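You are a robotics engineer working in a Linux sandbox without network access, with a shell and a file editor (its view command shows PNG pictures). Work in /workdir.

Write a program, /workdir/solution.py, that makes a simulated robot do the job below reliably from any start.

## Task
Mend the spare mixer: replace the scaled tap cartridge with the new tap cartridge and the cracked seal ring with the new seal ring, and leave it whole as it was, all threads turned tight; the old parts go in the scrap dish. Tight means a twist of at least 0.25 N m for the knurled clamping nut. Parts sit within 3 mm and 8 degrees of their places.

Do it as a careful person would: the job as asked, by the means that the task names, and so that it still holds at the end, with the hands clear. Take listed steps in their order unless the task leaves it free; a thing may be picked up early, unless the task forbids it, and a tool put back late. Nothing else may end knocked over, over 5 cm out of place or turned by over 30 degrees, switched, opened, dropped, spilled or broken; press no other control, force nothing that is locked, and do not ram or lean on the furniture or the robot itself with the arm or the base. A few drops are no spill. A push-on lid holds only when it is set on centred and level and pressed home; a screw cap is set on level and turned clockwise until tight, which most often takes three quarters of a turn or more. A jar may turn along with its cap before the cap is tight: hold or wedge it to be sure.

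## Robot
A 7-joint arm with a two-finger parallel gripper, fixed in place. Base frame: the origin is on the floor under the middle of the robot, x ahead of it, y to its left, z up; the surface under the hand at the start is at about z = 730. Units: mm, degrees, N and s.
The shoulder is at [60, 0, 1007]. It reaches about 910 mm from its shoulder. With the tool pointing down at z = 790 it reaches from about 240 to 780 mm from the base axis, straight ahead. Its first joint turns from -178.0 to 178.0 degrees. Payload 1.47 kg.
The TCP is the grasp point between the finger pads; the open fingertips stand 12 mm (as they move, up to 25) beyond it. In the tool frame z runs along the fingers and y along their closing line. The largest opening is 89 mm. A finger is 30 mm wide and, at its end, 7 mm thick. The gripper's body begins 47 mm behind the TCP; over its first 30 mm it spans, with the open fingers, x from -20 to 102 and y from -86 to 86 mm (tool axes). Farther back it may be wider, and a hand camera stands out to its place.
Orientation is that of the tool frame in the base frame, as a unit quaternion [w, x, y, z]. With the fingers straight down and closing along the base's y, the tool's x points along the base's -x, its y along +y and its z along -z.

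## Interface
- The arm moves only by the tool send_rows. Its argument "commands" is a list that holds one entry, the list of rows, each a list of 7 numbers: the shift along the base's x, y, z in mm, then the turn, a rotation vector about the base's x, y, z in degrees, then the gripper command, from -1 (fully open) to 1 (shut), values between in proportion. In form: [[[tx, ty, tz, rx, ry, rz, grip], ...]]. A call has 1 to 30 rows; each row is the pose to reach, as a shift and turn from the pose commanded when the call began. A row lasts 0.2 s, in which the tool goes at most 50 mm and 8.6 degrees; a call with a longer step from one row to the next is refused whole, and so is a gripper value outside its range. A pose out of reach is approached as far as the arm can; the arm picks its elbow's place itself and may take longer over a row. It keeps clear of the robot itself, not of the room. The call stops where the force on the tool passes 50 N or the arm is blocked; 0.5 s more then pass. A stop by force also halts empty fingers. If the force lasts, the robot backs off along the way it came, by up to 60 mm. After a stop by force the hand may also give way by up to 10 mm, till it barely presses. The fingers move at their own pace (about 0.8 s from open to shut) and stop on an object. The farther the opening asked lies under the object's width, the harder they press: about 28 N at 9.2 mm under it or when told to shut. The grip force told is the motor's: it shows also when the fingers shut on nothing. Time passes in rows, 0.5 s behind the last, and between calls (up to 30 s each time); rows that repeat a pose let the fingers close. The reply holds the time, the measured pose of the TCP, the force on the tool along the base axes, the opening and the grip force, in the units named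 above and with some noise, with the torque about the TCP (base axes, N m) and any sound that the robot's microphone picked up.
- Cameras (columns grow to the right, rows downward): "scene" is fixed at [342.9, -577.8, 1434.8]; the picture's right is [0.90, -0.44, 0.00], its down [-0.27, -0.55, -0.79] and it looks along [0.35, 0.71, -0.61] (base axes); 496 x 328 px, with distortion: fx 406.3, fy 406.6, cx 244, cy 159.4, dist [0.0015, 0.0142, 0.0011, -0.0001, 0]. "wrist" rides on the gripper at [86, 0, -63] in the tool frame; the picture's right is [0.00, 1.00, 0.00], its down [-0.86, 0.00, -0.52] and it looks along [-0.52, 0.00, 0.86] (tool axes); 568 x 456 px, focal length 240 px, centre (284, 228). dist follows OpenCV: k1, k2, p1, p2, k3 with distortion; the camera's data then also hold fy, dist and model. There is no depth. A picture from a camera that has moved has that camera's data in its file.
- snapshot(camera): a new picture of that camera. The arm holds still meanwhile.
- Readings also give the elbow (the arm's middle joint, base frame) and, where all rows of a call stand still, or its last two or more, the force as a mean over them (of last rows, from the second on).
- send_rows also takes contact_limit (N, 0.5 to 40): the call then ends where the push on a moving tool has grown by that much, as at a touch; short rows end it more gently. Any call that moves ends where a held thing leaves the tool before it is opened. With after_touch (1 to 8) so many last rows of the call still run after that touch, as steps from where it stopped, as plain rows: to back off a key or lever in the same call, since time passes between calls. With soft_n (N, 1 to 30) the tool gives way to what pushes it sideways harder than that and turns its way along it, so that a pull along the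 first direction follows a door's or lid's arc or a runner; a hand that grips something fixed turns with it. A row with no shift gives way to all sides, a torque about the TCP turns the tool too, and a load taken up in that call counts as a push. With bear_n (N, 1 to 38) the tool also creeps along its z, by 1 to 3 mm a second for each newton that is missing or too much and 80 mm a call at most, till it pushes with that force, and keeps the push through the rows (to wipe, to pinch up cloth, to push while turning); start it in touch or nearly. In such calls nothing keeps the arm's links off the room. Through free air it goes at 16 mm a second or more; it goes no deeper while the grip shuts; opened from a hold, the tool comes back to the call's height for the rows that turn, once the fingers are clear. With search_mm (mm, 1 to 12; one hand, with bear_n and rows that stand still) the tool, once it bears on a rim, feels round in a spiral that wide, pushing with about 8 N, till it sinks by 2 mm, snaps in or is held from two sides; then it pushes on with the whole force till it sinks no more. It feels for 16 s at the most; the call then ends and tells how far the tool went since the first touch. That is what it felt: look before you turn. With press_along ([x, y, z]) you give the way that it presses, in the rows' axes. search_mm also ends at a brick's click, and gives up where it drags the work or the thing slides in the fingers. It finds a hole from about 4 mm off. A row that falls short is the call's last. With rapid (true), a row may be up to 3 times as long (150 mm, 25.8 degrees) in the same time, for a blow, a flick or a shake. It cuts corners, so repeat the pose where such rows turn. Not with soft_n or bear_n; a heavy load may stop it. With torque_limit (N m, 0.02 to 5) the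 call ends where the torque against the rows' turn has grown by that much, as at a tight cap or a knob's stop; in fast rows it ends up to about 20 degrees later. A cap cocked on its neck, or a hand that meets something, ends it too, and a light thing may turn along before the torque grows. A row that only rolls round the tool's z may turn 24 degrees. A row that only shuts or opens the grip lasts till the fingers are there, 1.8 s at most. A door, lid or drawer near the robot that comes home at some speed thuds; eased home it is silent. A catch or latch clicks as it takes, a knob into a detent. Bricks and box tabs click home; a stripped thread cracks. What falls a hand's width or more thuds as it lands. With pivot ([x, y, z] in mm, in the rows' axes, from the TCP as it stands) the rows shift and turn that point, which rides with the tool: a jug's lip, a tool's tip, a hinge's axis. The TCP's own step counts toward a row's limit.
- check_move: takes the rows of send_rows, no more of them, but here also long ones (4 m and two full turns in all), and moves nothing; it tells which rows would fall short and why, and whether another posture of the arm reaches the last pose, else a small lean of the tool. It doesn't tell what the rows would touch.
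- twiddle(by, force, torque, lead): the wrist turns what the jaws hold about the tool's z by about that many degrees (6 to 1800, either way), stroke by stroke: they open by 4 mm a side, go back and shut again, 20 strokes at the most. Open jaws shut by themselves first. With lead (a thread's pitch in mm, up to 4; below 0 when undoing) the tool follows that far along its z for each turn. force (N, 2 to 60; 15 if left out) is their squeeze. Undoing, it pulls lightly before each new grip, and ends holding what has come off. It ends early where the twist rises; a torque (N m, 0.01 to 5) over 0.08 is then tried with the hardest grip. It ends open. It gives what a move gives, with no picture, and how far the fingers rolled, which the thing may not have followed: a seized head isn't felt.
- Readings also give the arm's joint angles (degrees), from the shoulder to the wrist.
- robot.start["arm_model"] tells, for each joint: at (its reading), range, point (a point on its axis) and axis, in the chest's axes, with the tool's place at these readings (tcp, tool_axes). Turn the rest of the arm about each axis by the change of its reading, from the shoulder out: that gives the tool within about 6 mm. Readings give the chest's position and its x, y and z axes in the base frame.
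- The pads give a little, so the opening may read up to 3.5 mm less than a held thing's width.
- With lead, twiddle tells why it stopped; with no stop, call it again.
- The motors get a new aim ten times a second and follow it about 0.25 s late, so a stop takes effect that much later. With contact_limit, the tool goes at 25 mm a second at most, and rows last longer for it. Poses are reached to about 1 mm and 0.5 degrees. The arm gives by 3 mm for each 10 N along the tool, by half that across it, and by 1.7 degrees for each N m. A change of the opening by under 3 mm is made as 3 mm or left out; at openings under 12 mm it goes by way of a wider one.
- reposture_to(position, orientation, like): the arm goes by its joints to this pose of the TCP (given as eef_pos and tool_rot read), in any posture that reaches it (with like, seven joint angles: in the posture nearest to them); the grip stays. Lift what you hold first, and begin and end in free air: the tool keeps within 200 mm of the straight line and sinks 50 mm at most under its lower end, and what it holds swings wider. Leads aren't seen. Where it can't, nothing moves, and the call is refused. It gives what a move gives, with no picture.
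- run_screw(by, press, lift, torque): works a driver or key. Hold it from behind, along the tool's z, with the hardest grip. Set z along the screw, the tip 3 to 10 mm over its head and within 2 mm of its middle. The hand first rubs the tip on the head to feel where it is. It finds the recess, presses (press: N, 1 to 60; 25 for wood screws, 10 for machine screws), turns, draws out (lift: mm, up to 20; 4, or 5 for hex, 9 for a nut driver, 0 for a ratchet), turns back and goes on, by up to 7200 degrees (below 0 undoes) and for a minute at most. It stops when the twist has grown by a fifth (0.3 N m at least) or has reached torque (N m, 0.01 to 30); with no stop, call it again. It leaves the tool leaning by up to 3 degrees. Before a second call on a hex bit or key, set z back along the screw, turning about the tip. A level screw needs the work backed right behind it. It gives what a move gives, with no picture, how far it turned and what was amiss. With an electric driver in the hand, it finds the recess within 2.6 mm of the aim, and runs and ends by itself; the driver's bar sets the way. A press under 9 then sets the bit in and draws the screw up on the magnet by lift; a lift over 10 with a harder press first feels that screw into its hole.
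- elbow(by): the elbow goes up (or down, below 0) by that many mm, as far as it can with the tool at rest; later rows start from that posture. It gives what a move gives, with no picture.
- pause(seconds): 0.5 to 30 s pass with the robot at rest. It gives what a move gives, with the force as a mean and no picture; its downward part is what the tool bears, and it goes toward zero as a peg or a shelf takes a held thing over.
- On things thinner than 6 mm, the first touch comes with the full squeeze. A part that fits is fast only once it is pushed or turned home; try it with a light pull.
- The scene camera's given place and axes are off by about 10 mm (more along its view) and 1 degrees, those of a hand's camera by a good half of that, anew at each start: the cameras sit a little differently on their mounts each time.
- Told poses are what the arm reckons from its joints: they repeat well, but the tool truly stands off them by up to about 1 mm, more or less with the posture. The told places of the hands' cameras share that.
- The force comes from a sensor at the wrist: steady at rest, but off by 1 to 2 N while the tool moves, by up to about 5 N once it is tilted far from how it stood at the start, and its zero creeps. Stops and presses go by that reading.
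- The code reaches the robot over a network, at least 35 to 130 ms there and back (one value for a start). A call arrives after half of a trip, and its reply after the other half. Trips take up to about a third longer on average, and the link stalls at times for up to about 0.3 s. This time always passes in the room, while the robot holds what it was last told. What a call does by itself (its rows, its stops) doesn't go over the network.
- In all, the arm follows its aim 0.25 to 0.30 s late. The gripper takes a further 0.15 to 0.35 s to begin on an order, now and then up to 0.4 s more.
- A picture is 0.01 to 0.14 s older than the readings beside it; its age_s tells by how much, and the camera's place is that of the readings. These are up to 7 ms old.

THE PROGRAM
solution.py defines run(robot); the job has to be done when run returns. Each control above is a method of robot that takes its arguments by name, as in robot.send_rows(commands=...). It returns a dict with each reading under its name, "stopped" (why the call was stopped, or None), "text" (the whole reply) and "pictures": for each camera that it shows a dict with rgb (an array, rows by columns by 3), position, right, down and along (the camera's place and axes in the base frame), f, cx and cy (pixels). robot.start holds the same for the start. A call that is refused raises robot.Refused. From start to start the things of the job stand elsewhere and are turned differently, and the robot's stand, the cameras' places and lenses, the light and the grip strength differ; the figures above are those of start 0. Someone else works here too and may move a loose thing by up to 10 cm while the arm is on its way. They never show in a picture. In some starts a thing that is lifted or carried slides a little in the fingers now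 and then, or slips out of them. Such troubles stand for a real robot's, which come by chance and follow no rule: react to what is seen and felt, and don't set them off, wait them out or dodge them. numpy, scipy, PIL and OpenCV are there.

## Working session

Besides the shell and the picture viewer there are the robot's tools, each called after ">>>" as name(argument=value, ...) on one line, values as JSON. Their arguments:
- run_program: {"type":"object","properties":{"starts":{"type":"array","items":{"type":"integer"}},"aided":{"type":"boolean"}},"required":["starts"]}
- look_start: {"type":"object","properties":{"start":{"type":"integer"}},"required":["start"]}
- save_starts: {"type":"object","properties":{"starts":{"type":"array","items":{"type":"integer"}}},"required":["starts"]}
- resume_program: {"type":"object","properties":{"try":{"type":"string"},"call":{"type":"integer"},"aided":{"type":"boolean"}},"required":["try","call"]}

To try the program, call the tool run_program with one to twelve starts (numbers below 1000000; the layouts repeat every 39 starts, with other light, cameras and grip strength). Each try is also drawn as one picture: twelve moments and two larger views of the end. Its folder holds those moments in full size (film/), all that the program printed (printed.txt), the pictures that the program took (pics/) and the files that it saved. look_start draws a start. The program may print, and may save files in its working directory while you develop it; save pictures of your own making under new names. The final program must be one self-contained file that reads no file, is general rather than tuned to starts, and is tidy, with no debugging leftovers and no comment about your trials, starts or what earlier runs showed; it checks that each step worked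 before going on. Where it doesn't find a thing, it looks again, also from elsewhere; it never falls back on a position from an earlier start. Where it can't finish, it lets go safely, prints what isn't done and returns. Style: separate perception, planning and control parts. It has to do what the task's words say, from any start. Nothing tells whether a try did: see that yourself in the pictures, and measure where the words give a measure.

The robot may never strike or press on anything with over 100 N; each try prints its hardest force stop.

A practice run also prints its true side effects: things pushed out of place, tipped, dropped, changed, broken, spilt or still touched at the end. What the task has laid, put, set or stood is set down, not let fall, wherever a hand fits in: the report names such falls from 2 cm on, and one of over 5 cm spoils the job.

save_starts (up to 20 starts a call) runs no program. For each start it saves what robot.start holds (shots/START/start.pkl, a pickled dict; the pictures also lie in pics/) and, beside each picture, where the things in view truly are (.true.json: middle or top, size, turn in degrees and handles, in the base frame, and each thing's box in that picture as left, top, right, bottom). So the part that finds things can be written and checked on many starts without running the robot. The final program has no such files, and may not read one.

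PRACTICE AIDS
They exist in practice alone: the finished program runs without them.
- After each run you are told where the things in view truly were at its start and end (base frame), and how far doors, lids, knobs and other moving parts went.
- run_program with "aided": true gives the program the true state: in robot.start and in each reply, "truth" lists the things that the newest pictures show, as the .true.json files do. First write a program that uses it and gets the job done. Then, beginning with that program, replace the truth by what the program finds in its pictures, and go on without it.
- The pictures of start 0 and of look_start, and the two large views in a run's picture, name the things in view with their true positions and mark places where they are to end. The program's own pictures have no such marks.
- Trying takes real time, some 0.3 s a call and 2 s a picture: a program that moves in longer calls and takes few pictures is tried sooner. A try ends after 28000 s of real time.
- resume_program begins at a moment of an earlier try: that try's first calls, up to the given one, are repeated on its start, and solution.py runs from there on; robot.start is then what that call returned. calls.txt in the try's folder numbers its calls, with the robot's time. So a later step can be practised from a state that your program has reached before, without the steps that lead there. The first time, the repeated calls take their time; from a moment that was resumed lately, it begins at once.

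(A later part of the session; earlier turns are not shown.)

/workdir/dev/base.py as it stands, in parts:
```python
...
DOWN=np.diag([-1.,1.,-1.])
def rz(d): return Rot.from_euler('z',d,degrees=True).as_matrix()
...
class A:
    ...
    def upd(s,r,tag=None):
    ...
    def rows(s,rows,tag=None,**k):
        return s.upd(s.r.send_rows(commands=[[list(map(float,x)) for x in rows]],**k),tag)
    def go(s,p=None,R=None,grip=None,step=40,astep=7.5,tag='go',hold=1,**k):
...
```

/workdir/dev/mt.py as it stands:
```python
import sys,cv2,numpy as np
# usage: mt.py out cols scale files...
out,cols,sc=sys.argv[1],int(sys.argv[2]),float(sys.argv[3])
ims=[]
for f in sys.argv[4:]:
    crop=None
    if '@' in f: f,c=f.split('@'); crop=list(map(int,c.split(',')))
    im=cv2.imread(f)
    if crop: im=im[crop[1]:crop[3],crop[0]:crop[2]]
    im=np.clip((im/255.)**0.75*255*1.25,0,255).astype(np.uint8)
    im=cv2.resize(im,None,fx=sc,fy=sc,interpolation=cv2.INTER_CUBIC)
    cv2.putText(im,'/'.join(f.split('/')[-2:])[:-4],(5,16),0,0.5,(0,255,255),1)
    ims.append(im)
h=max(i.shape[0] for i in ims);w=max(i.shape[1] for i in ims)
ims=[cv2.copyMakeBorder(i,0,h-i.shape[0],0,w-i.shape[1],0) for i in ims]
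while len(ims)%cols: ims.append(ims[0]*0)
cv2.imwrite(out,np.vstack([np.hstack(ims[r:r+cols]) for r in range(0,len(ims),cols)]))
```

>>> resume_program(try="runs/009_start0", call=130, aided=true)

```text
start 0: the program ran to its end; ended at 356 s after 38 calls; force stops 1, the hardest at 50 N; side effects: old cartridge is still touched; old seal ring is still touched; picture: runs/010_start0/film.png
truly, at the start (base frame, mm): new tap cartridge middle [674.0, 258.0, 764.0], turned 98.0 degrees; new seal ring middle [471.0, 36.0, 734.0], turned 53.0 degrees; dome cover middle [665.0, 58.0, 854.0], turned -90.0 degrees; tap handle middle [665.0, 19.0, 889.0], turned -90.0 degrees; scrap dish top [706.0, -168.0, 734.0], turned -92.0 degrees
truly, at the end (base frame, mm): new tap cartridge middle [674.0, 258.0, 764.0], turned 98.0 degrees; new seal ring middle [471.0, 36.0, 734.0], turned 53.0 degrees; knurled clamping nut middle [502.0, 180.0, 742.0], turned 91.0 degrees; dome cover middle [401.0, -100.0, 750.0], turned -90.0 degrees; tap handle middle [520.0, -140.0, 743.0], turned -90.0 degrees; scaled tap cartridge middle [668.0, 58.0, 883.0], turned -90.0 degrees; cracked seal ring middle [678.0, 58.0, 893.0], turned -89.0 degrees; scrap dish top [707.0, -171.0, 734.0], turned -89.0 degrees; tap leaflet middle [921.0, 2.0, 863.0], turned -87.0 degrees; scrap dish middle [707.0, -171.0, 744.0], turned -89.0 degrees
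.1, -0.01] w=60.5 g=0.0 j7=-102.5 stop=None
     mean force: [0.23, -0.11, 0.22]
[go] t=339.4 p=[ 719.4 -205.6  949.9] yaw=-89.9 F=[0.0, 0.1, -0.3] T=[0.0, 0.01, -0.01] w=60.5 g=0.0 j7=-104.4 stop=None
[go] t=341.9 p=[665.2  58.3 949.7] yaw=-89.9 F=[0.3, -0.1, 0.5] T=[0.03, 0.07, 0.0] w=60.5 g=0.0 j7=-79.4 stop=None
[grip] t=343.6 p=[665.2  58.1 949.7] yaw=-90.4 F=[0.3, -0.1, 0.4] T=[0.03, 0.05, -0.01] w=50.4 g=0.0 j7=-79.0 stop=None
     mean force: [0.24, -0.08, 0.31]
[go] t=344.8 p=[665.6  58.  874.1] yaw=-89.9 F=[0.2, -0.1, 0.0] T=[0.03, 0.06, -0.02] w=50.4 g=0.0 j7=-78.5 stop=None
[grip] t=346.5 p=[664.   58.1 874.1] yaw=-89.8 F=[-2.9, -0.1, 1.6] T=[0.0, 0.17, -0.01] w=37.2 g=27.1 j7=-78.5 stop=None
     mean force: [-2.06, -0.15, 1.14]
[pull] t=347.6 p=[664.4  58.1 874.7] yaw=-90.0 F=[-2.6, -0.5, -3.6] T=[-0.01, 0.16, -0.02] w=37.2 g=27.4 j7=-78.5 stop=None
[pull] t=348.7 p=[664.5  58.1 874.9] yaw=-90.2 F=[-1.6, -0.2, -10.4] T=[-0.03, 0.24, -0.08] w=37.2 g=28.1 j7=-78.4 stop=None
[pull] t=349.7 p=[664.5  58.  875.1] yaw=-90.1 F=[2.1, 1.4, -16.8] T=[-0.03, 0.21, -0.13] w=37.2 g=27.9 j7=-78.4 stop=None
[pull] t=350.7 p=[664.6  58.  875.2] yaw=-90.2 F=[4.0, 0.7, -20.9] T=[0.0, 0.19, -0.17] w=37.2 g=27.7 j7=-78.3 stop=None
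[pull] t=351.8 p=[664.6  58.1 875.4] yaw=-90.2 F=[7.5, 1.2, -25.2] T=[0.14, 0.15, -0.02] w=37.2 g=27.4 j7=-78.3 stop=None
[pull] t=352.8 p=[664.6  57.9 876.4] yaw=-90.1 F=[8.7, 1.5, -27.7] T=[0.12, 0.18, -0.11] w=37.2 g=28.5 j7=-78.6 stop=None
[pull] t=353.8 p=[664.7  57.6 877.9] yaw=-90.1 F=[11.5, 0.5, -33.0] T=[-0.09, 0.03, -0.14] w=37.2 g=27.8 j7=-78.6 stop=None
[pull] t=354.9 p=[664.8  57.9 879.3] yaw=-89.9 F=[12.1, 3.1, -32.7] T=[0.22, 0.12, -0.02] w=37.2 g=27.8 j7=-78.7 stop=None
[go] t=356.4 p=[670.6  55.6 914.6] yaw=-90.2 F=[1.1, -2.4, 0.3] T=[0.26, 0.08, -0.03] w=26.4 g=27.3 j7=-79.6 stop=stopped in row 5: the force on the tool passed its limit at 50 N (the readings are from after the stop); the commanded pose is now the measured one
     stops so far: 1, the hardest at 50 N | stopped in row 5: the force on the tool passed its limit at 50 N (the readings are from after the stop); the commanded pose is now the measured one
   TRUTH {'name': 'scaled tap cartridge', 'centre': [668.0, 57.0, 886.0], 'size': [35.0, 37.0, 68.0], 'yaw': -90.0, 'tilt': 2, 'foot_top_z': [852.0, 921.0]}
   TRUTH {'name': 'cracked seal ring', 'centre': [678.0, 57.0, 897.0], 'size': [47.0, 47.0, 8.0], 'yaw': -89.0, 'tilt': 3, 'foot_top_z': [892.0, 902.0]}
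```

```bash
cd /workdir; R=runs/010_start0; head -26 $R/printed.txt | cut -c1-190;  python3 dev/mt.py tmp/b.png 4 0.9 $R/{r4,r5,r6,s0,c0,c1,c2}.png
```

```text
[grip] t=314.7 p=[664.8  57.9 856. ] yaw=-90.0 F=[0.1, -0.2, 0.4] T=[0.03, 0.09, -0.01] w=47.3 g=7.5 j7=-77.8 stop=None
     mean force: [0.13, -0.17, 0.16]
[grip] t=316.1 p=[664.7  57.9 856. ] yaw=-90.0 F=[0.4, -0.1, 0.1] T=[0.05, 0.08, -0.01] w=47.3 g=15.9 j7=-77.8 stop=None
     mean force: [0.25, -0.07, 0.09]
[grip] t=317.4 p=[664.7  57.9 856.1] yaw=-90.0 F=[0.4, 0.0, 0.1] T=[0.02, 0.08, -0.02] w=47.3 g=27.3 j7=-77.8 stop=None
     mean force: [0.3, -0.09, 0.01]
[grip] t=318.6 p=[664.7  57.9 856.1] yaw=-90.0 F=[0.2, 0.0, 0.0] T=[0.02, 0.06, -0.01] w=47.3 g=27.6 j7=-77.8 stop=None
     mean force: [0.28, -0.07, 0.02]
[pull] t=319.7 p=[664.4  58.  861. ] yaw=-90.0 F=[0.2, -0.1, 0.4] T=[0.02, 0.06, -0.02] w=47.3 g=27.6 j7=-77.9 stop=None
[pull] t=320.8 p=[665.3  57.5 865.7] yaw=-90.0 F=[0.2, 0.0, -0.1] T=[0.01, 0.08, -0.01] w=47.3 g=27.5 j7=-78.1 stop=None
[pull] t=321.8 p=[664.9  57.5 870.7] yaw=-90.0 F=[0.1, -0.1, 0.0] T=[0.02, 0.03, -0.01] w=47.3 g=27.5 j7=-78.2 stop=None
[pull] t=322.8 p=[664.8  57.4 875.4] yaw=-90.0 F=[0.2, 0.1, 0.0] T=[-0.01, 0.05, -0.02] w=47.3 g=27.4 j7=-78.2 stop=None
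[pull] t=323.9 p=[665.4  58.  881.2] yaw=-90.0 F=[0.1, -0.2, 0.0] T=[0.04, 0.04, -0.02] w=47.3 g=27.1 j7=-78.3 stop=None
[pull] t=324.9 p=[665.5  57.7 886.2] yaw=-90.0 F=[0.6, -0.1, -0.3] T=[0.01, 0.1, -0.02] w=47.3 g=27.1 j7=-78.4 stop=None
[pull] t=325.9 p=[665.4  57.6 890.9] yaw=-90.0 F=[0.3, -0.4, -0.3] T=[0.07, 0.08, -0.01] w=47.3 g=27.7 j7=-78.4 stop=None
[pull] t=327.0 p=[664.9  57.9 895.6] yaw=-90.0 F=[0.3, 0.1, 0.1] T=[-0.02, 0.06, -0.02] w=47.3 g=27.4 j7=-78.5 stop=None
[go] t=328.3 p=[665.4  58.  936.4] yaw=-90.0 F=[0.4, -0.2, -0.5] T=[0.02, 0.07, -0.01] w=0.0 g=2.2 j7=-79.2 stop=stopped in row 4: the held thing left the tool; the commanded pose is now the
     stopped in row 4: the held thing left the tool; the commanded pose is now the measured one
   TRUTH {'name': 'scaled tap cartridge', 'centre': [664.0, 58.0, 856.0], 'size': [35.0, 37.0, 68.0], 'yaw': -90.0, 'tilt': 0, 'foot_top_z': [822.0, 890.0]}
   TRUTH {'name': 'cracked seal ring', 'centre': [668.0, 58.0, 855.0], 'size': [47.0, 47.0, 8.0], 'yaw': -87.0, 'tilt': 25, 'foot_top_z': [842.0, 869.0]}
[go] t=330.7 p=[ 719.9 -205.3  950.3] yaw=-89.9 F=[0.6, 0.5, 0.8] T=[-0.07, 0.1, -0.01] w=0.0 g=22.1 j7=-104.4 stop=None
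[go] t=332.6 p=[ 719.3 -204.3  774. ] yaw=-89.9 F=[0.2, 0.1, 0.0] T=[-0.01, 0.05, -0.01] w=0.0 g=21.5 j7=-102.6 stop=None
[touch] t=335.4 p=[ 720.3 -204.5  758. ] yaw=-89.9 F=[0.3, -0.3, 0.2] T=[0.04, 0.07, -0.01] w=0.0 g=21.3 j7=-102.5 stop=stopped in row 11: the force on the tool changed by as much as was ask
     stopped in row 11: the force on the tool changed by as much as was asked; the commanded pose now lies on the row's line, as far along as the tool got
[grip] t=337.5 p=[ 720.  -204.1  758. ] yaw=-89.9 F=[0.5, 0.0, -0.2] T=[0.0, 0.1, -0.01] w=60.5 g=0.0 j7=-102.5 stop=None
     mean force: [0.23, -0.11, 0.22]
```

View /workdir/tmp/b.png

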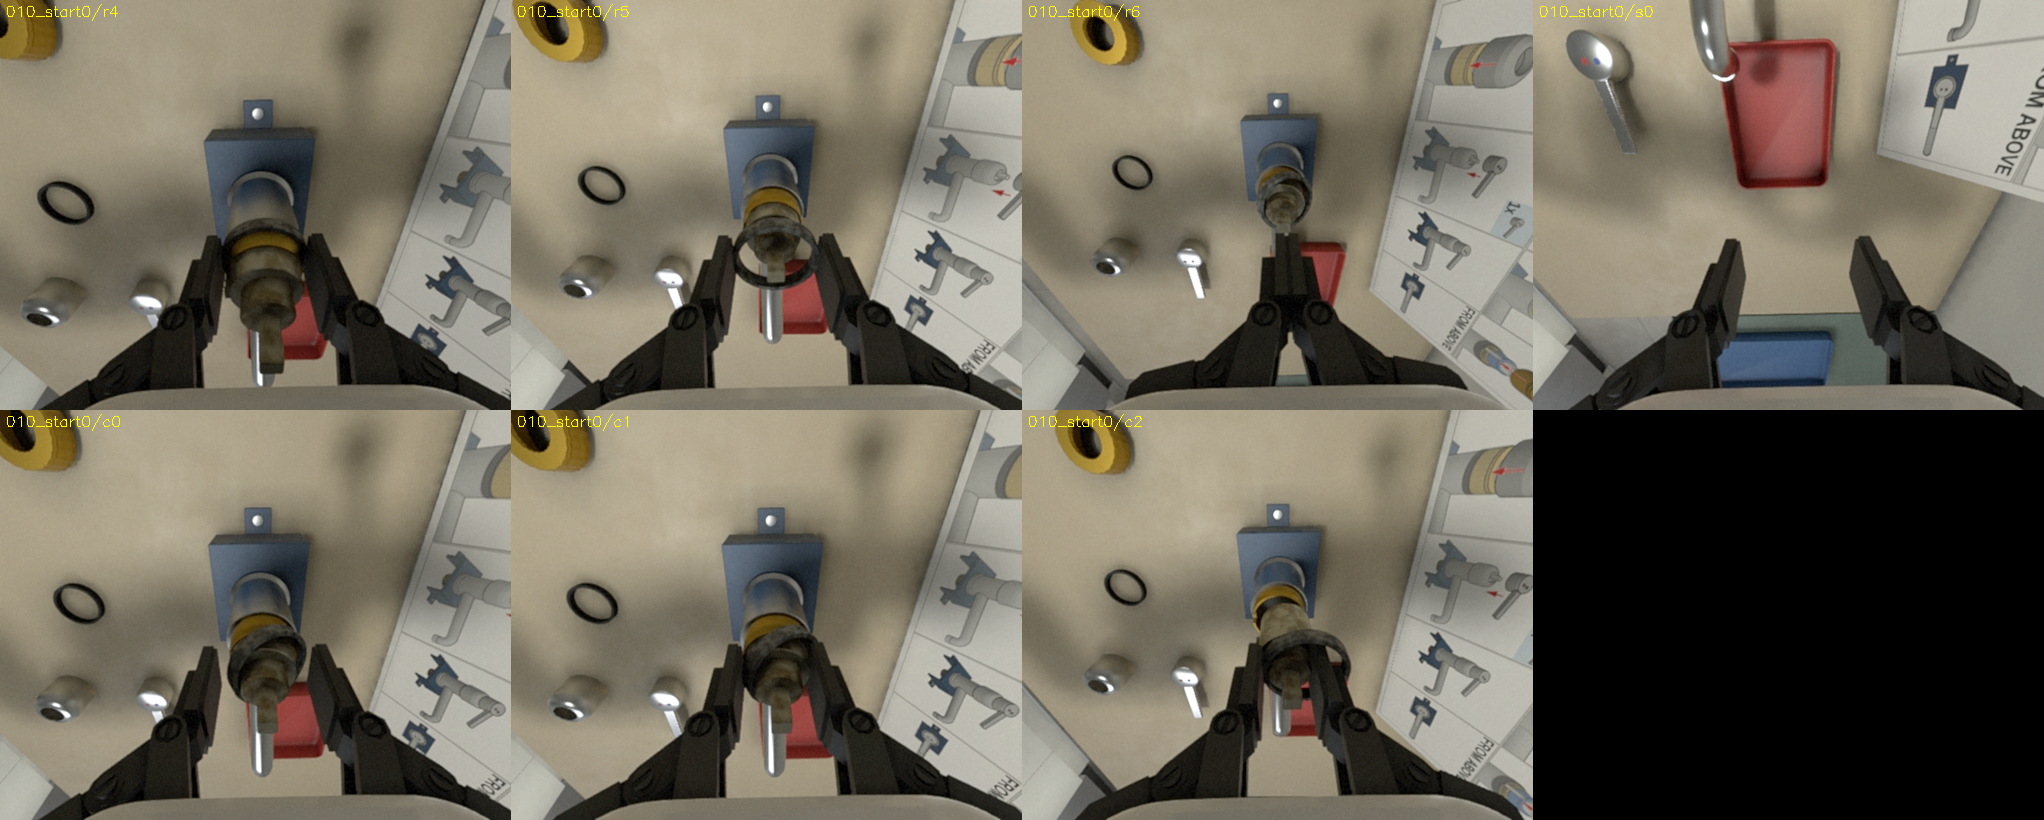

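```bash
cd /workdir; cat > tmp/c.py <<'E'
import pickle,glob,numpy as np
from scipy.spatial.transform import Rotation as Rot
np.set_printoptions(precision=2,suppress=True,linewidth=200)
for f in sorted(glob.glob('runs/00[579]_start0/*.pkl'))[:22]:
    d=pickle.load(open(f,'rb'))
    C=np.c_[d['right'],d['down'],d['along']]
    M=d['R'].T@C
    N=np.array([[0,1,0],[-0.856,0,-0.517],[-0.517,0,0.856]]).T
    print(f[-12:],d['R'].T@(d['position']-d['p']),Rot.from_matrix(M@N.T).as_rotvec(degrees=True),d['age_s'])
E
python3 tmp/c.py
cat > dev/e7.py <<'E'
def run(robot):
    a=A(robot)
    R=rz(-90)@DOWN
    print(robot.check_move(commands=[[[300,200,-200,0,0,-90,-1],[500,400,-380,0,0,-90,-1]]]))
    r=robot.reposture_to(position=[500,0,1000],orientation=[0,0.7071,0.7071,0],like=[0,0,0,80,0,80,-90]); a.upd(r,'rep'); print(r['joint angles'],r['tool_rot'])
    def err(t): return np.r_[a.p-t,Rot.from_matrix(a.R@R.T).as_rotvec(degrees=True)]
    for t in [[615,8,960],[615,8,930],[500,150,800],[500,150,770],[740,200,900],[400,-100,800]]:
        t=np.array(t,float)
        a.go(t,R,tag=None); print('go',err(t))
        a.rows([[0]*6+[-1]]*2); print('  wait',err(t))
        a.rows([[0]*6+[-1]]*2); print('  wait',err(t))
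        for k in range(4):
            e=err(t)
            a.rows([[*(-e),-1]]*3); print('  fix',err(t))
E
cat dev/base.py dev/e7.py > solution.py
```

```text
tart0/c0.pkl [ 86.17  -0.7  -63.17] [ 0.14 -0.07  0.06] 0.025
tart0/c1.pkl [ 86.46  -0.2  -63.43] [ 0.06 -0.13 -0.04] 0.044
tart0/c2.pkl [ 86.13   0.14 -63.42] [ 0.08  0.05 -0.16] 0.032
tart0/c3.pkl [ 86.72  -0.01 -63.  ] [ 0.06 -0.13  0.  ] 0.05
t0/card0.pkl [ 86.71   0.2  -63.13] [ 0.04 -0.18 -0.04] 0.036
t0/card1.pkl [ 86.41   0.2  -63.24] [ 0.01 -0.13  0.01] 0.047
t0/card2.pkl [ 86.48  -0.   -63.36] [ 0.05 -0.05  0.  ] 0.044
tart0/g0.pkl [ 86.78  -0.25 -62.68] [ 0.08 -0.18 -0.05] 0.021
tart0/m0.pkl [ 86.75  -0.07 -63.15] [ 0.11 -0.15 -0.05] 0.03
tart0/m1.pkl [ 86.44  -0.07 -63.55] [ 0.05 -0.1  -0.08] 0.041
tart0/m2.pkl [ 86.48   0.4  -63.05] [ 0.06 -0.12 -0.04] 0.03
tart0/d0.pkl [ 86.21   0.39 -63.22] [ 0.1   0.03 -0.09] 0.031
tart0/d1.pkl [ 86.36   0.29 -63.32] [ 0.08  0.11 -0.05] 0.029
tart0/d2.pkl [ 86.1    0.46 -63.3 ] [0.1  0.06 0.  ] 0.032
tart0/d3.pkl [ 86.1    0.56 -63.2 ] [0.16 0.06 0.  ] 0.019
tart0/d4.pkl [ 86.21   0.4  -63.32] [ 0.19  0.11 -0.11] 0.047
tart0/n0.pkl [ 86.29   0.35 -63.18] [ 0.18  0.09 -0.03] 0.026
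tart0/n1.pkl [ 86.11   0.88 -63.17] [ 0.1   0.04 -0.05] 0.024
tart0/n2.pkl [ 86.64   0.18 -63.43] [-0.01 -0.1  -0.1 ] 0.045
tart0/p0.pkl [ 86.08   0.65 -63.26] [0.19 0.09 0.07] 0.028
tart0/p1.pkl [ 86.06   0.41 -63.43] [ 0.04  0.08 -0.07] 0.023
tart0/n0.pkl [ 86.1   -0.18 -63.2 ] [-0.11 -0.12 -0.02] 0.024
```

>>> run_program(starts=[1], aided=true)

```text
start 1: the program ran to its end; ended at 57 s after 44 calls; force stops 0; side effects: none; picture: runs/011_start1/film.png
truly, at the start (base frame, mm): new tap cartridge middle [714.0, 239.0, 764.0], turned -175.0 degrees; new seal ring middle [506.0, 96.0, 734.0], turned 70.0 degrees; dome cover middle [615.0, 8.0, 854.0], turned -90.0 degrees; tap handle middle [615.0, -31.0, 889.0], turned -90.0 degrees; scrap dish top [632.0, -182.0, 734.0], turned -67.0 degrees
truly, at the end (base frame, mm): new tap cartridge middle [714.0, 239.0, 764.0], turned -175.0 degrees; new seal ring middle [506.0, 96.0, 734.0], turned 70.0 degrees; dome cover middle [615.0, 7.0, 854.0], turned -68.0 degrees; tap handle middle [615.0, -31.0, 889.0], turned -89.0 degrees; scrap dish top [632.0, -182.0, 734.0], turned -67.0 degrees; scrap dish middle [632.0, -182.0, 744.0], turned -67.0 degrees
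ze': [47.0, 47.0, 8.0], 'yaw': 70.0, 'tilt': 0, 'foot_top_z': [730.0, 738.0]}, {'name': 'dome cover', 'centre': [615.0, 8.0, 854.0], 'size': [53.0, 53.0, 41.0], 'yaw': -90.0, 'tilt': 0, 'foot_top_z': [834.0, 875.0]}, {'name': 'tap handle', 'centre': [615.0, -31.0, 889.0], 'size': [122.0, 44.0, 26.0], 'yaw': -90.0, 'tilt': 0, 'foot_top_z': [876.0, 902.0]}, {'name': 'scrap dish', 'top': [632.0, -182.0, 734.0], 'size': [154.0, 114.0], 'yaw': -67.0}], 'pictures': {}}
[rep] t=5.3 p=[500.1   0.  999.3] yaw=-90.0 F=[0.1, 0.1, -0.1] T=[-0.01, 0.02, 0.0] w=88.9 g=0.0 j7=-89.7 stop=None
[5.4, -6.9, -5.2, 119.1, -0.5, 67.7, -89.7] [-0.001, 0.707, 0.707, 0.002]
go [-0.1  -0.1   0.2  -0.16  0.16 -0.  ]
  wait [-0.3   0.1   0.4  -0.24  0.08 -0.  ]
  wait [-0.3   0.1   0.4  -0.24  0.08 -0.  ]
  fix [-0.3   0.1   0.4  -0.24  0.08 -0.  ]
  fix [ 0.8  -0.7   0.3   0.16 -0.16 -0.  ]
  fix [-0.3  -0.2  -0.5   0.16 -0.16 -0.  ]
  fix [-0.3   0.5   0.3  -0.24  0.08 -0.  ]
go [ 0.1   0.1   0.    0.08  0.41 -0.  ]
  wait [ 0.4   0.1  -0.2   0.08  0.41 -0.  ]
  wait [ 0.4   0.1  -0.2   0.08  0.41 -0.  ]
  fix [ 0.2   0.   -0.2   0.16 -0.32 -0.  ]
  fix [-0.5   0.5  -0.2  -0.24 -0.08 -0.  ]
  fix [ 0.5   0.1   0.7   0.08  0.41 -0.  ]
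  fix [-0.2  -0.8  -0.4   0.16 -0.32 -0.  ]
go [-0.7   0.4  -0.2  -0.32 -0.   -0.16]
  wait [-0.3   0.2   0.2  -0.16 -0.   -0.16]
  wait [-0.3   0.2   0.1  -0.16 -0.   -0.16]
  fix [-0.3   0.2   0.1  -0.16 -0.   -0.16]
  fix [ 0.6  -0.3   0.5   0.24  0.08  0.4 ]
  fix [ 0.1   0.2  -0.8   0.24  0.08 -0.16]
  fix [-0.1   0.5   0.2  -0.08 -0.24 -0.16]
go [ 0.4  -0.4  -0.2  -0.16  0.32  0.4 ]
  wait [ 0.3  -0.4   0.   -0.16  0.32  0.4 ]
  wait [ 0.3  -0.4   0.   -0.16  0.32  0.4 ]
  fix [-1.    0.    0.   -0.08 -0.24 -0.16]
  fix [ 0.6   0.2   0.1   0.24  0.08 -0.16]
  fix [ 0.   -0.4   0.2  -0.16 -0.    0.08]
  fix [-0.1  -0.4   0.2  -0.16 -0.    0.08]
go [-0.2   0.5  -0.8   0.24 -0.08  0.08]
  wait [-0.2   0.5  -0.3   0.24 -0.24  0.08]
  wait [-0.1   0.5  -0.4   0.24 -0.24  0.08]
  fix [-0.1   0.1  -0.1  -0.24  0.08  0.08]
  fix [ 0.3  -0.4  -0.4  -0.24  0.08  0.08]
  fix [ 0.1   0.1   0.4   0.49  0.16 -0.32]
  fix [ 0.1   0.2   0.3  -0.16 -0.    0.08]
go [-1.   -0.1  -0.2   0.08 -0.08 -0.  ]
  wait [-0.4   0.   -0.1   0.   -0.16  0.08]
  wait [-0.4   0.   -0.1   0.   -0.16  0.08]
  fix [-0.4   0.   -0.1   0.   -0.16  0.08]
  fix [ 0.5  -0.7  -0.1   0.   -0.16  0.08]
  fix [ 0.2   0.9  -0.1   0.24  0.4  -0.4 ]
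  fix [-0.3   0.   -0.2   0.   -0.16  0.08]
```

```bash
cd /workdir; cat runs/011_start1/printed.txt | cut -c1-900
```

```text
{'stopped': None, 'text': 'would fall short: row 1, 2 (row 1: joint 7 at its end (1 is at the shoulder); short by 144.0 mm and 32.0 degrees; no clear posture reaches the last pose from here)', 'would fall short': 'row 1, 2 (row 1: joint 7 at its end (1 is at the shoulder); short by 144.0 mm and 32.0 degrees; no clear posture reaches the last pose from here)', 'truth': [{'name': 'new tap cartridge', 'centre': [714.0, 239.0, 764.0], 'size': [35.0, 37.0, 68.0], 'yaw': -175.0, 'tilt': 0, 'foot_top_z': [730.0, 798.0]}, {'name': 'new seal ring', 'centre': [506.0, 96.0, 734.0], 'size': [47.0, 47.0, 8.0], 'yaw': 70.0, 'tilt': 0, 'foot_top_z': [730.0, 738.0]}, {'name': 'dome cover', 'centre': [615.0, 8.0, 854.0], 'size': [53.0, 53.0, 41.0], 'yaw': -90.0, 'tilt': 0, 'foot_top_z': [834.0, 875.0]}, {'name': 'tap handle', 'centre': [615.0, -31.0, 889.0], 'size': [122.0, 44.0, 26.0], 'yaw': -90.0, 'ti
[rep] t=5.3 p=[500.1   0.  999.3] yaw=-90.0 F=[0.1, 0.1, -0.1] T=[-0.01, 0.02, 0.0] w=88.9 g=0.0 j7=-89.7 stop=None
[5.4, -6.9, -5.2, 119.1, -0.5, 67.7, -89.7] [-0.001, 0.707, 0.707, 0.002]
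go [-0.1  -0.1   0.2  -0.16  0.16 -0.  ]
  wait [-0.3   0.1   0.4  -0.24  0.08 -0.  ]
  wait [-0.3   0.1   0.4  -0.24  0.08 -0.  ]
  fix [-0.3   0.1   0.4  -0.24  0.08 -0.  ]
  fix [ 0.8  -0.7   0.3   0.16 -0.16 -0.  ]
  fix [-0.3  -0.2  -0.5   0.16 -0.16 -0.  ]
  fix [-0.3   0.5   0.3  -0.24  0.08 -0.  ]
go [ 0.1   0.1   0.    0.08  0.41 -0.  ]
  wait [ 0.4   0.1  -0.2   0.08  0.41 -0.  ]
  wait [ 0.4   0.1  -0.2   0.08  0.41 -0.  ]
  fix [ 0.2   0.   -0.2   0.16 -0.32 -0.  ]
  fix [-0.5   0.5  -0.2  -0.24 -0.08 -0.  ]
  fix [ 0.5   0.1   0.7   0.08  0.41 -0.  ]
  fix [-0.2  -0.8  -0.4   0.16 -0.32 -0.  ]
go [-0.7   0.4  -0.2  -0.32 -0.   -0.16]
  wait [-0.3   0.2   0.2  -0.16 -0.   -0.16]
  wait [-0.3   0.2   0.1  -0.16 -0.   -0.16]
  fix [-0.3   0.2   0.1  -0.16 -0.   -0.16]
  fix [ 0.6  -0.3   0.5   0.24  0.08  0.4 ]
  fix [ 0.1   0.2  -0.8   0.24  0.08 -0.16]
  fix [-0.1   0.5   0.2  -0.08 -0.24 -0.16]
go [ 0.4  -0.4  -0.2  -0.16  0.32  0.4 ]
  wait [ 0.3  -0.4   0.   -0.16  0.32  0.4 ]
  wait [ 0.3  -0.4   0.   -0.16  0.32  0.4 ]
  fix [-1.    0.    0.   -0.08 -0.24 -0.16]
  fix [ 0.6   0.2   0.1   0.24  0.08 -0.16]
  fix [ 0.   -0.4   0.2  -0.16 -0.    0.08]
  fix [-0.1  -0.4   0.2  -0.16 -0.    0.08]
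go [-0.2   0.5  -0.8   0.24 -0.08  0.08]
  wait [-0.2   0.5  -0.3   0.24 -0.24  0.08]
  wait [-0.1   0.5  -0.4   0.24 -0.24  0.08]
  fix [-0.1   0.1  -0.1  -0.24  0.08  0.08]
  fix [ 0.3  -0.4  -0.4  -0.24  0.08  0.08]
  fix [ 0.1   0.1   0.4   0.49  0.16 -0.32]
  fix [ 0.1   0.2   0.3  -0.16 -0.    0.08]
go [-1.   -0.1  -0.2   0.08 -0.08 -0.  ]
  wait [-0.4   0.   -0.1   0.   -0.16  0.08]
  wait [-0.4   0.   -0.1   0.   -0.16  0.08]
  fix [-0.4   0.   -0.1   0.   -0.16  0.08]
  fix [ 0.5  -0.7  -0.1   0.   -0.16  0.08]
  fix [ 0.2   0.9  -0.1   0.24  0.4  -0.4 ]
  fix [-0.3   0.   -0.2   0.   -0.16  0.08]
```

```bash
cd /workdir; cat > dev/base.py <<'E'
import numpy as np, cv2, pickle
from scipy.spatial.transform import Rotation as Rot
np.set_printoptions(precision=1,suppress=True,linewidth=200)
DOWN=np.diag([-1.,1.,-1.])
def rz(d): return Rot.from_euler('z',d,degrees=True).as_matrix()
def ry(d): return Rot.from_euler('y',d,degrees=True).as_matrix()
def rx(d): return Rot.from_euler('x',d,degrees=True).as_matrix()
def qmat(q): return Rot.from_quat([q[1],q[2],q[3],q[0]]).as_matrix()
def wrap(a): return (a+180)%360-180
def yawof(R):
    M=R@DOWN.T
    return np.degrees(np.arctan2(M[1,0],M[0,0]))
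class A:
    def __init__(s,robot,grip=-1):
        s.r=robot; s.last=robot.start; s.grip=grip; s.n=0
        s.truth={}
        s.upd(robot.start); s.sync()
    def sync(s): s.cp=s.p.copy(); s.cR=s.R.copy()
    def upd(s,r,tag=None):
        s.last=r; s.n+=1
        s.p=np.array(r['eef_pos'],float); s.R=qmat(r['tool_rot']); s.F=np.array(r['contact_force']); s.w=r['width']
        for t in r.get('truth',[]) or []:
            s.truth[t['name']]=t
        if tag is not None:
            extra=[l for l in r['text'].split('\n') if not l.split(':')[0] in ('time_s','eef_pos','tool_rot','contact_force','wrist_torque','width','gripper_force','elbow','chest position','chest axes','joint angles','mean force') and not l.startswith('joints allow')]
            print(f"[{s.n-1} {tag}] p={s.p} y={yawof(s.R):.1f} F={s.F} Tz={r['wrist_torque'][2]} w={r['width']} g={r['gripper_force']:.0f} j7={r['joint angles'][6]:.0f}",' | '.join(e.split('; the commanded')[0] for e in extra)[:300])
        return r
    def rows(s,rows,tag=None,**k):
        rows=np.array(rows,float)
        r=s.upd(s.r.send_rows(commands=[rows.tolist()],**k),tag)
        if r['stopped'] or 'soft_n' in k or 'bear_n' in k or 'out of reach' in r['text']:
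            d=rows[-1,:3]
            if r['stopped'] and "row's line" in r['stopped'] and np.linalg.norm(d)>0.1 and not rows[:,3:6].any():
                s.cp=s.cp+d*np.dot(s.p-s.cp,d)/np.dot(d,d)
            else: s.sync()
        else:
            s.cp=s.cp+rows[-1,:3]; s.cR=Rot.from_rotvec(rows[-1,3:6],degrees=True).as_matrix()@s.cR
        return r
    def go(s,p=None,R=None,grip=None,step=30,astep=7.5,tag=None,hold=1,**k):
        p=s.cp if p is None else np.array(p,float); R=s.cR if R is None else R
        if grip is not None: s.grip=grip
        while True:
            d=p-s.cp; w=Rot.from_matrix(R@s.cR.T).as_rotvec(degrees=True)
            n=int(max(1,np.ceil(np.linalg.norm(d)/step),np.ceil(np.linalg.norm(w)/astep)))
            m=min(n,30-hold)
            rows=[[*(d*(i+1)/n),*(w*(i+1)/n),s.grip] for i in range(m)]
            if m==n: rows+=[rows[-1]]*hold
            r=s.rows(rows,tag,**k)
            if (r['stopped'] or 'out of reach' in r['text']) and not tag: print('!!',r['stopped'],r['text'][-300:])
            if m==n or r['stopped'] or 'out of reach' in r['text']: return r
    def roll(s,deg,dz=0,step=20,tag=None,**k):
        n=int(np.ceil(abs(deg)/step))
        return s.rows([[0,0,dz*(i+1)/n,0,0,deg*(i+1)/n,s.grip] for i in range(n)],tag,**k)
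    def width(s,w,n=2,tag=None):
        s.grip=float(np.clip(1-2*w/89,-1,1))
        return s.rows([[0,0,0,0,0,0,s.grip]]*n,tag)
    def snap(s,name,cam='wrist'):
        r=s.r.snapshot(camera=cam); s.n+=1
        for t in r.get('truth',[]) or []:
            s.truth[t['name']]=t
        d=dict(r['pictures'][cam]); d['p']=s.p; d['R']=s.R; d['width']=s.last['width']; d['truth']=r.get('truth')
        pickle.dump(d,open(f'{name}.pkl','wb'))
        cv2.imwrite(f'{name}.png',d['rgb'][:,:,::-1])
        return d
    def look(s,target,dist,yaw=0,pitch=0,**k):
        R=rz(yaw)@ry(-(pitch-31.1))@DOWN
        ax=R@np.array([-0.517,0,0.856])
        cam=np.array(target)-ax*dist
        return s.go(cam-R@np.array([86,0,-63]),R,**k)
    def tr(s,*names):
        for n,t in s.truth.items():
            if not names or any(k in n for k in names): print('   TRUTH',n,t.get('centre'),t['yaw'],t.get('tilt'),t.get('foot_top_z'))
    def touch(s,dz,lim=5,tag='touch',step=2):
        n=int(np.ceil(abs(dz)/step))
        return s.rows([[0,0,dz*(i+1)/n,0,0,0,s.grip] for i in range(n)],tag,contact_limit=lim)
    def rep(s,p,yaw,j7):
        q=Rot.from_matrix(rz(yaw)@DOWN).as_quat()
        az=np.degrees(np.arctan2(p[1],p[0]))
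        s.upd(s.r.reposture_to(position=list(map(float,p)),orientation=[q[3],*q[:3]],like=[az,0,0,80,0,80,j7]),'rep'); s.cp=np.array(p,float); s.cR=rz(yaw)@DOWN
E
cat > dev/e8.py <<'E'
def run(robot):
    a=A(robot); T=a.truth
    mx,my=T['dome cover']['centre'][:2]
    R=rz(-90)@DOWN
    def over(x,y,z=965): a.go([*a.cp[:2],z]); a.go([x,y,z],R)
    def park(x,y,z,w):
        over(x,y); a.go([x,y,z+8]); a.touch(-20,3); a.width(w); a.go([x,y,850])
    def pull(tag):
        for i in range(3): a.go(a.cp+[0,0,3],step=1.5,tag=tag)
        a.go([mx,my,965],step=15,tag=tag)
    a.rep([mx,my,1000],-90,-90); a.snap('a0')
    a.width(66); a.go([mx,my,901]); a.width(0,tag='handle'); pull('pull'); a.snap('a1')
    park(430,-60,755,66)
    over(mx,my); a.width(74); a.go([mx,my,862]); a.width(0,tag='dome'); pull('pull')
    park(430,60,758,74)
    over(mx,my); a.width(66); a.go([mx,my,869]);
    a.roll(-120,tag='back'); z=0
    for k in range(4):
        a.width(0,tag='grip')
        a.roll(290,1.5*290/360,tag='undo',step=15)
        a.snap(f'u{k}'); a.tr('nut')
        if k<3:
            a.width(58); a.roll(-290)
    pull('pull')
    a.roll(-170)
    park(430,180,757,66)
    over(mx,my); a.width(62); a.go([mx,my,856]); a.width(0,tag='ring'); pull('pull'); a.snap('a2')
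    dx,dy=T['scrap dish'].get('top',T['scrap dish'].get('centre'))[:2]
    park(dx-12,dy-40,760,60)
    over(mx,my); a.width(55); a.go([mx,my,874]); a.width(0,tag='cart'); a.snap('a3')
    for i in range(12): a.go(a.cp+[0,0,3],step=1.5,tag='pull')
    a.go([mx,my,965],step=15,tag='up'); a.snap('a4'); a.tr('scaled')
E
cat dev/base.py dev/e8.py > solution.py
```

```text
(no output)
```

>>> run_program(starts=[1], aided=true)

```text
start 1: the program ran to its end; ended at 169 s after 101 calls; force stops 0; side effects: old cartridge is still touched; picture: runs/012_start1/film.png
truly, at the start (base frame, mm): new tap cartridge middle [714.0, 239.0, 764.0], turned -175.0 degrees; new seal ring middle [506.0, 96.0, 734.0], turned 70.0 degrees; dome cover middle [615.0, 8.0, 854.0], turned -90.0 degrees; tap handle middle [615.0, -31.0, 889.0], turned -90.0 degrees; scrap dish top [632.0, -182.0, 734.0], turned -67.0 degrees
truly, at the end (base frame, mm): new seal ring middle [506.0, 96.0, 734.0], turned 70.0 degrees; knurled clamping nut middle [431.0, 182.0, 742.0], turned 177.0 degrees; dome cover middle [430.0, 60.0, 750.0], turned -90.0 degrees; tap handle middle [431.0, -100.0, 743.0], turned -90.0 degrees; scaled tap cartridge middle [615.0, 7.0, 947.0], turned -90.0 degrees; cracked seal ring middle [618.0, 7.0, 942.0], turned -91.0 degrees; scrap dish top [623.0, -184.0, 734.0], turned -69.0 degrees; scrap dish middle [623.0, -184.0, 744.0], turned -69.0 degrees; tap leaflet middle [862.0, -129.0, 863.0], turned -88.0 degrees
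RUTH knurled clamping nut [615.0, 8.0, 857.0] -54.0 0 [845.0, 869.0]
[55 pull] p=[614.8   7.6 876.2] y=38.3 F=[ 0.6  0.  -1.2] Tz=0.0 w=46.8 g=28 j7=-175 
[56 pull] p=[615.    7.8 879.4] y=38.3 F=[ 0.5  0.1 -1.3] Tz=0.0 w=46.8 g=28 j7=-175 
[57 pull] p=[614.8   8.1 882. ] y=38.3 F=[ 0.4  0.1 -1.4] Tz=0.0 w=46.8 g=28 j7=-175 
[58 pull] p=[615.9   9.9 964.4] y=37.9 F=[ 0.6  0.  -1.5] Tz=0.01 w=46.8 g=27 j7=-175 
[63 touch] p=[431.1 181.2 758.9] y=-90.5 F=[0.6 0.4 0.3] Tz=0.01 w=46.8 g=28 j7=-12 stopped in row 5: the force on the tool changed by as much as was asked
[70 ring] p=[615.7   9.7 856.1] y=-90.4 F=[0.2 0.3 0. ] Tz=0.0 w=47.2 g=28 j7=-46 
[71 pull] p=[615.8   9.3 859.1] y=-90.4 F=[ 0.   0.6 -0.7] Tz=0.01 w=47.2 g=28 j7=-46 
[72 pull] p=[615.5   9.4 861.7] y=-90.4 F=[ 0.5  0.5 -0.4] Tz=0.01 w=47.2 g=28 j7=-46 
[73 pull] p=[615.4   9.4 865.3] y=-90.4 F=[ 0.3  0.3 -0.4] Tz=0.02 w=47.2 g=28 j7=-46 
[74 pull] p=[616.    9.8 936.2] y=-90.4 F=[ 0.2  0.4 -0.4] Tz=0.0 w=35.5 g=1 j7=-47 stopped in row 6: the held thing left the tool
[79 touch] p=[ 620.2 -220.9  772.1] y=-89.8 F=[0.9 1.  1.7] Tz=-0.02 w=0.0 g=23 j7=-75 stopped in row 3: the force on the tool changed by as much as was asked
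[86 cart] p=[614.    8.4 874. ] y=-89.8 F=[-2.1  1.2  0.1] Tz=0.0 w=37.1 g=27 j7=-47 
[88 pull] p=[614.4   8.4 874.3] y=-89.9 F=[-1.8  2.2 -4.7] Tz=0.01 w=37.1 g=27 j7=-47 
[89 pull] p=[614.5   8.4 874.5] y=-89.8 F=[-1.1  2.7 -9.4] Tz=0.03 w=37.1 g=27 j7=-47 
[90 pull] p=[614.6   8.5 874.7] y=-89.7 F=[  0.3   3.2 -14.9] Tz=0.09 w=37.1 g=27 j7=-47 
[91 pull] p=[614.8   8.7 875.1] y=-89.7 F=[  2.    3.3 -19.5] Tz=0.13 w=37.1 g=27 j7=-47 
[92 pull] p=[614.1   8.3 889.8] y=-89.9 F=[-3.9  1.4 -0.9] Tz=-0.01 w=37.1 g=27 j7=-47 
[93 pull] p=[614.2   8.3 891.8] y=-89.9 F=[-3.   1.7 -2.3] Tz=0.01 w=37.1 g=27 j7=-47 
[94 pull] p=[614.4   8.  895.3] y=-89.9 F=[-3.1  1.7 -1.8] Tz=0.02 w=37.1 g=28 j7=-47 
[95 pull] p=[614.3   8.1 898.6] y=-89.9 F=[-0.8  1.1  0.3] Tz=0.02 w=37.1 g=27 j7=-47 
[96 pull] p=[614.7   7.5 900.7] y=-89.9 F=[ 0.5  0.4 -1.1] Tz=0.01 w=37.1 g=28 j7=-47 
[97 pull] p=[614.9   8.1 903.4] y=-89.9 F=[ 0.4  0.2 -1.1] Tz=0.01 w=37.1 g=27 j7=-47 
[98 pull] p=[614.7   7.6 906.3] y=-89.9 F=[ 0.6  0.4 -1.2] Tz=0.01 w=37.1 g=28 j7=-47 
[99 pull] p=[614.6   7.8 909.3] y=-89.9 F=[ 0.6  0.4 -1.1] Tz=0.01 w=37.1 g=27 j7=-47 
[100 up] p=[614.4   7.9 964.5] y=-89.9 F=[ 0.7  0.4 -1. ] Tz=0.03 w=37.1 g=28 j7=-48 
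   TRUTH scaled tap cartridge [615.0, 7.0, 947.0] -90.0 0 [913.0, 981.0]
```

```bash
cd /workdir; head -48 runs/012_start1/printed.txt | cut -c1-200
```

```text
[1 rep] p=[615.2   8.1 999.7] y=-90.1 F=[0.3 0.2 0. ] Tz=0.0 w=88.9 g=0 j7=-89 
[5 handle] p=[614.7   7.8 901.1] y=-90.2 F=[0.3 0.1 0.1] Tz=0.0 w=44.1 g=28 j7=-89 
[6 pull] p=[614.7   7.8 901.1] y=-90.2 F=[ 2.4  0.1 -6.7] Tz=0.0 w=44.1 g=27 j7=-89 
[7 pull] p=[615.1   7.7 907.4] y=-90.2 F=[-0.7  0.  -1.1] Tz=0.0 w=44.1 g=28 j7=-89 heard: pop
[8 pull] p=[614.9   7.9 909.7] y=-90.2 F=[ 0.1  0.  -1.3] Tz=0.0 w=44.1 g=28 j7=-89 
[9 pull] p=[615.3   8.  964.9] y=-90.1 F=[ 0.3  0.3 -1.3] Tz=-0.01 w=44.1 g=28 j7=-89 
[14 touch] p=[430.4 -60.4 754.9] y=-90.2 F=[0.6 0.  0.1] Tz=0.01 w=44.1 g=28 j7=-100 stopped in row 6: the force on the tool changed by as much as was asked
[21 dome] p=[614.8   8.1 862.6] y=-90.2 F=[0.3 0.1 0.3] Tz=0.0 w=52.6 g=28 j7=-89 
[22 pull] p=[614.5   8.3 865.4] y=-90.2 F=[ 0.2  0.1 -0.2] Tz=0.02 w=52.6 g=27 j7=-89 heard: pop
[23 pull] p=[615.    8.1 868. ] y=-90.2 F=[ 0.2  0.2 -0.3] Tz=0.01 w=52.6 g=28 j7=-89 
[24 pull] p=[615.2   8.  871.2] y=-90.2 F=[ 0.4  0.1 -0.4] Tz=0.0 w=52.6 g=28 j7=-89 
[25 pull] p=[614.7   7.8 965.1] y=-90.2 F=[ 0.3  0.1 -0.4] Tz=0.02 w=52.6 g=28 j7=-89 
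[29 touch] p=[430.9  59.8 758.6] y=-90.2 F=[0.5 0.2 0.5] Tz=0.02 w=52.6 g=28 j7=-80 stopped in row 6: the force on the tool changed by as much as was asked
[36 back] p=[615.4   7.9 869. ] y=149.7 F=[ 0.2 -0.1 -0.3] Tz=-0.01 w=65.9 g=0 j7=26 
[37 grip] p=[614.7   7.  869.3] y=149.9 F=[-1.2 -2.3  0.1] Tz=-0.02 w=47.2 g=27 j7=26 
[38 undo] p=[614.    6.6 871. ] y=38.7 F=[-2.8 -1.2  0.6] Tz=0.04 w=47.2 g=27 j7=-176 out of reach, approached as far as the arm can: row 18 (row 18: joint 7 at its end (1 is at the shoulder); short b
   TRUTH knurled clamping nut [615.0, 8.0, 853.0] 157.0 0 [842.0, 865.0]
[42 grip] p=[614.3   8.5 870. ] y=108.3 F=[-3.2  0.   1.8] Tz=0.04 w=46.8 g=28 j7=112 
[43 undo] p=[615.4   7.8 871. ] y=38.3 F=[ 4.1 -0.5 -0.3] Tz=-0.03 w=46.4 g=27 j7=-175 
   TRUTH knurled clamping nut [615.0, 8.0, 855.0] 84.0 0 [843.0, 866.0]
[47 grip] p=[614.7   7.7 871.4] y=108.0 F=[-2.5 -2.8  1.9] Tz=-0.02 w=46.4 g=28 j7=113 
[48 undo] p=[615.    7.5 872.3] y=38.6 F=[ 0.3 -2.3 -0.2] Tz=0.02 w=46.4 g=28 j7=-176 
   TRUTH knurled clamping nut [615.0, 8.0, 856.0] 16.0 0 [844.0, 867.0]
[52 grip] p=[614.4   7.8 872.7] y=108.1 F=[ 0.1  0.1 -0.2] Tz=0.0 w=46.8 g=28 j7=113 
[53 undo] p=[615.2   7.8 873.8] y=38.5 F=[ 1.1 -0.3 -0.3] Tz=0.0 w=46.8 g=28 j7=-176 
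   TRUTH knurled clamping nut [615.0, 8.0, 857.0] -54.0 0 [845.0, 869.0]
[55 pull] p=[614.8   7.6 876.2] y=38.3 F=[ 0.6  0.  -1.2] Tz=0.0 w=46.8 g=28 j7=-175 
[56 pull] p=[615.    7.8 879.4] y=38.3 F=[ 0.5  0.1 -1.3] Tz=0.0 w=46.8 g=28 j7=-175 
[57 pull] p=[614.8   8.1 882. ] y=38.3 F=[ 0.4  0.1 -1.4] Tz=0.0 w=46.8 g=28 j7=-175 
[58 pull] p=[615.9   9.9 964.4] y=37.9 F=[ 0.6  0.  -1.5] Tz=0.01 w=46.8 g=27 j7=-175 
[63 touch] p=[431.1 181.2 758.9] y=-90.5 F=[0.6 0.4 0.3] Tz=0.01 w=46.8 g=28 j7=-12 stopped in row 5: the force on the tool changed by as much as was asked
[70 ring] p=[615.7   9.7 856.1] y=-90.4 F=[0.2 0.3 0. ] Tz=0.0 w=47.2 g=28 j7=-46 
[71 pull] p=[615.8   9.3 859.1] y=-90.4 F=[ 0.   0.6 -0.7] Tz=0.01 w=47.2 g=28 j7=-46 
[72 pull] p=[615.5   9.4 861.7] y=-90.4 F=[ 0.5  0.5 -0.4] Tz=0.01 w=47.2 g=28 j7=-46 
[73 pull] p=[615.4   9.4 865.3] y=-90.4 F=[ 0.3  0.3 -0.4] Tz=0.02 w=47.2 g=28 j7=-46 
[74 pull] p=[616.    9.8 936.2] y=-90.4 F=[ 0.2  0.4 -0.4] Tz=0.0 w=35.5 g=1 j7=-47 stopped in row 6: the held thing left the tool
[79 touch] p=[ 620.2 -220.9  772.1] y=-89.8 F=[0.9 1.  1.7] Tz=-0.02 w=0.0 g=23 j7=-75 stopped in row 3: the force on the tool changed by as much as was asked
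[86 cart] p=[614.    8.4 874. ] y=-89.8 F=[-2.1  1.2  0.1] Tz=0.0 w=37.1 g=27 j7=-47 
[88 pull] p=[614.4   8.4 874.3] y=-89.9 F=[-1.8  2.2 -4.7] Tz=0.01 w=37.1 g=27 j7=-47 
[89 pull] p=[614.5   8.4 874.5] y=-89.8 F=[-1.1  2.7 -9.4] Tz=0.03 w=37.1 g=27 j7=-47 
[90 pull] p=[614.6   8.5 874.7] y=-89.7 F=[  0.3   3.2 -14.9] Tz=0.09 w=37.1 g=27 j7=-47 
[91 pull] p=[614.8   8.7 875.1] y=-89.7 F=[  2.    3.3 -19.5] Tz=0.13 w=37.1 g=27 j7=-47 
[92 pull] p=[614.1   8.3 889.8] y=-89.9 F=[-3.9  1.4 -0.9] Tz=-0.01 w=37.1 g=27 j7=-47 
[93 pull] p=[614.2   8.3 891.8] y=-89.9 F=[-3.   1.7 -2.3] Tz=0.01 w=37.1 g=27 j7=-47 
[94 pull] p=[614.4   8.  895.3] y=-89.9 F=[-3.1  1.7 -1.8] Tz=0.02 w=37.1 g=28 j7=-47 
[95 pull] p=[614.3   8.1 898.6] y=-89.9 F=[-0.8  1.1  0.3] Tz=0.02 w=37.1 g=27 j7=-47 
[96 pull] p=[614.7   7.5 900.7] y=-89.9 F=[ 0.5  0.4 -1.1] Tz=0.01 w=37.1 g=28 j7=-47 
[97 pull] p=[614.9   8.1 903.4] y=-89.9 F=[ 0.4  0.2 -1.1] Tz=0.01 w=37.1 g=27 j7=-47 
```

```bash
cd /workdir; cat > dev/e9.py <<'E'
def run(robot):
    a=A(robot,1); T=a.truth
    a.go([615,8,890],step=5,tag='up')
    for i in range(16):
        r=a.go(a.cp+[0,0,4],step=2,tag='pull'); a.snap(f'k{i:02d}'); a.tr('crack')
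        if r['stopped']: break
E
cat dev/base.py dev/e9.py > solution.py
```

```text
(no output)
```

>>> resume_program(try="runs/012_start1", call=70, aided=true)

```text
start 1: the program ran to its end; ended at 139 s after 13 calls; force stops 0; side effects: old cartridge is still touched; picture: runs/013_start1/film.png
truly, at the start (base frame, mm): new tap cartridge middle [714.0, 239.0, 764.0], turned -175.0 degrees; new seal ring middle [506.0, 96.0, 734.0], turned 70.0 degrees; dome cover middle [615.0, 8.0, 854.0], turned -90.0 degrees; tap handle middle [615.0, -31.0, 889.0], turned -90.0 degrees; scrap dish top [632.0, -182.0, 734.0], turned -67.0 degrees
truly, at the end (base frame, mm): new seal ring middle [506.0, 96.0, 734.0], turned 70.0 degrees; knurled clamping nut middle [431.0, 182.0, 742.0], turned 177.0 degrees; dome cover middle [430.0, 60.0, 750.0], turned -90.0 degrees; tap handle middle [431.0, -100.0, 743.0], turned -90.0 degrees; scaled tap cartridge middle [614.0, 7.0, 856.0], turned -89.0 degrees; cracked seal ring middle [618.0, 5.0, 855.0], turned -94.0 degrees; scrap dish top [632.0, -182.0, 734.0], turned -67.0 degrees; scrap dish middle [632.0, -182.0, 744.0], turned -67.0 degrees; tap leaflet middle [862.0, -129.0, 863.0], turned -88.0 degrees
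[1 up] p=[615.1   7.9 890.1] y=-90.3 F=[ 0.4  0.4 -0.4] Tz=0.01 w=47.2 g=28 j7=-46 
[2 pull] p=[615.3   8.  893.9] y=-90.3 F=[ 0.6  0.2 -0.5] Tz=0.0 w=47.2 g=27 j7=-46 
   TRUTH cracked seal ring [616.0, 6.0, 874.0] -90.0 0 [870.0, 878.0]
[4 pull] p=[615.5   7.9 898.4] y=-90.3 F=[ 0.5  0.3 -0.5] Tz=0.01 w=47.2 g=28 j7=-46 
   TRUTH cracked seal ring [616.0, 6.0, 878.0] -90.0 0 [874.0, 882.0]
[6 pull] p=[615.3   7.9 902.1] y=-90.3 F=[ 0.5  0.5 -0.7] Tz=0.0 w=47.2 g=28 j7=-46 
   TRUTH cracked seal ring [615.0, 6.0, 882.0] -90.0 0 [878.0, 886.0]
[8 pull] p=[615.2   7.5 906.2] y=-90.3 F=[ 0.5  0.6 -0.5] Tz=0.0 w=47.2 g=28 j7=-46 
   TRUTH cracked seal ring [615.0, 6.0, 886.0] -90.0 0 [882.0, 891.0]
[10 pull] p=[615.3   7.6 909.7] y=-90.3 F=[ 0.5  0.5 -0.4] Tz=0.0 w=47.2 g=28 j7=-46 
   TRUTH cracked seal ring [615.0, 6.0, 890.0] -90.0 0 [886.0, 894.0]
[12 pull] p=[615.8   7.4 914.2] y=-90.5 F=[ 0.8  0.3 -0.4] Tz=0.01 w=26.9 g=0 j7=-46 stopped in row 3: the held thing left the tool
   TRUTH cracked seal ring [618.0, 5.0, 855.0] -94.0 30 [836.0, 875.0]
```

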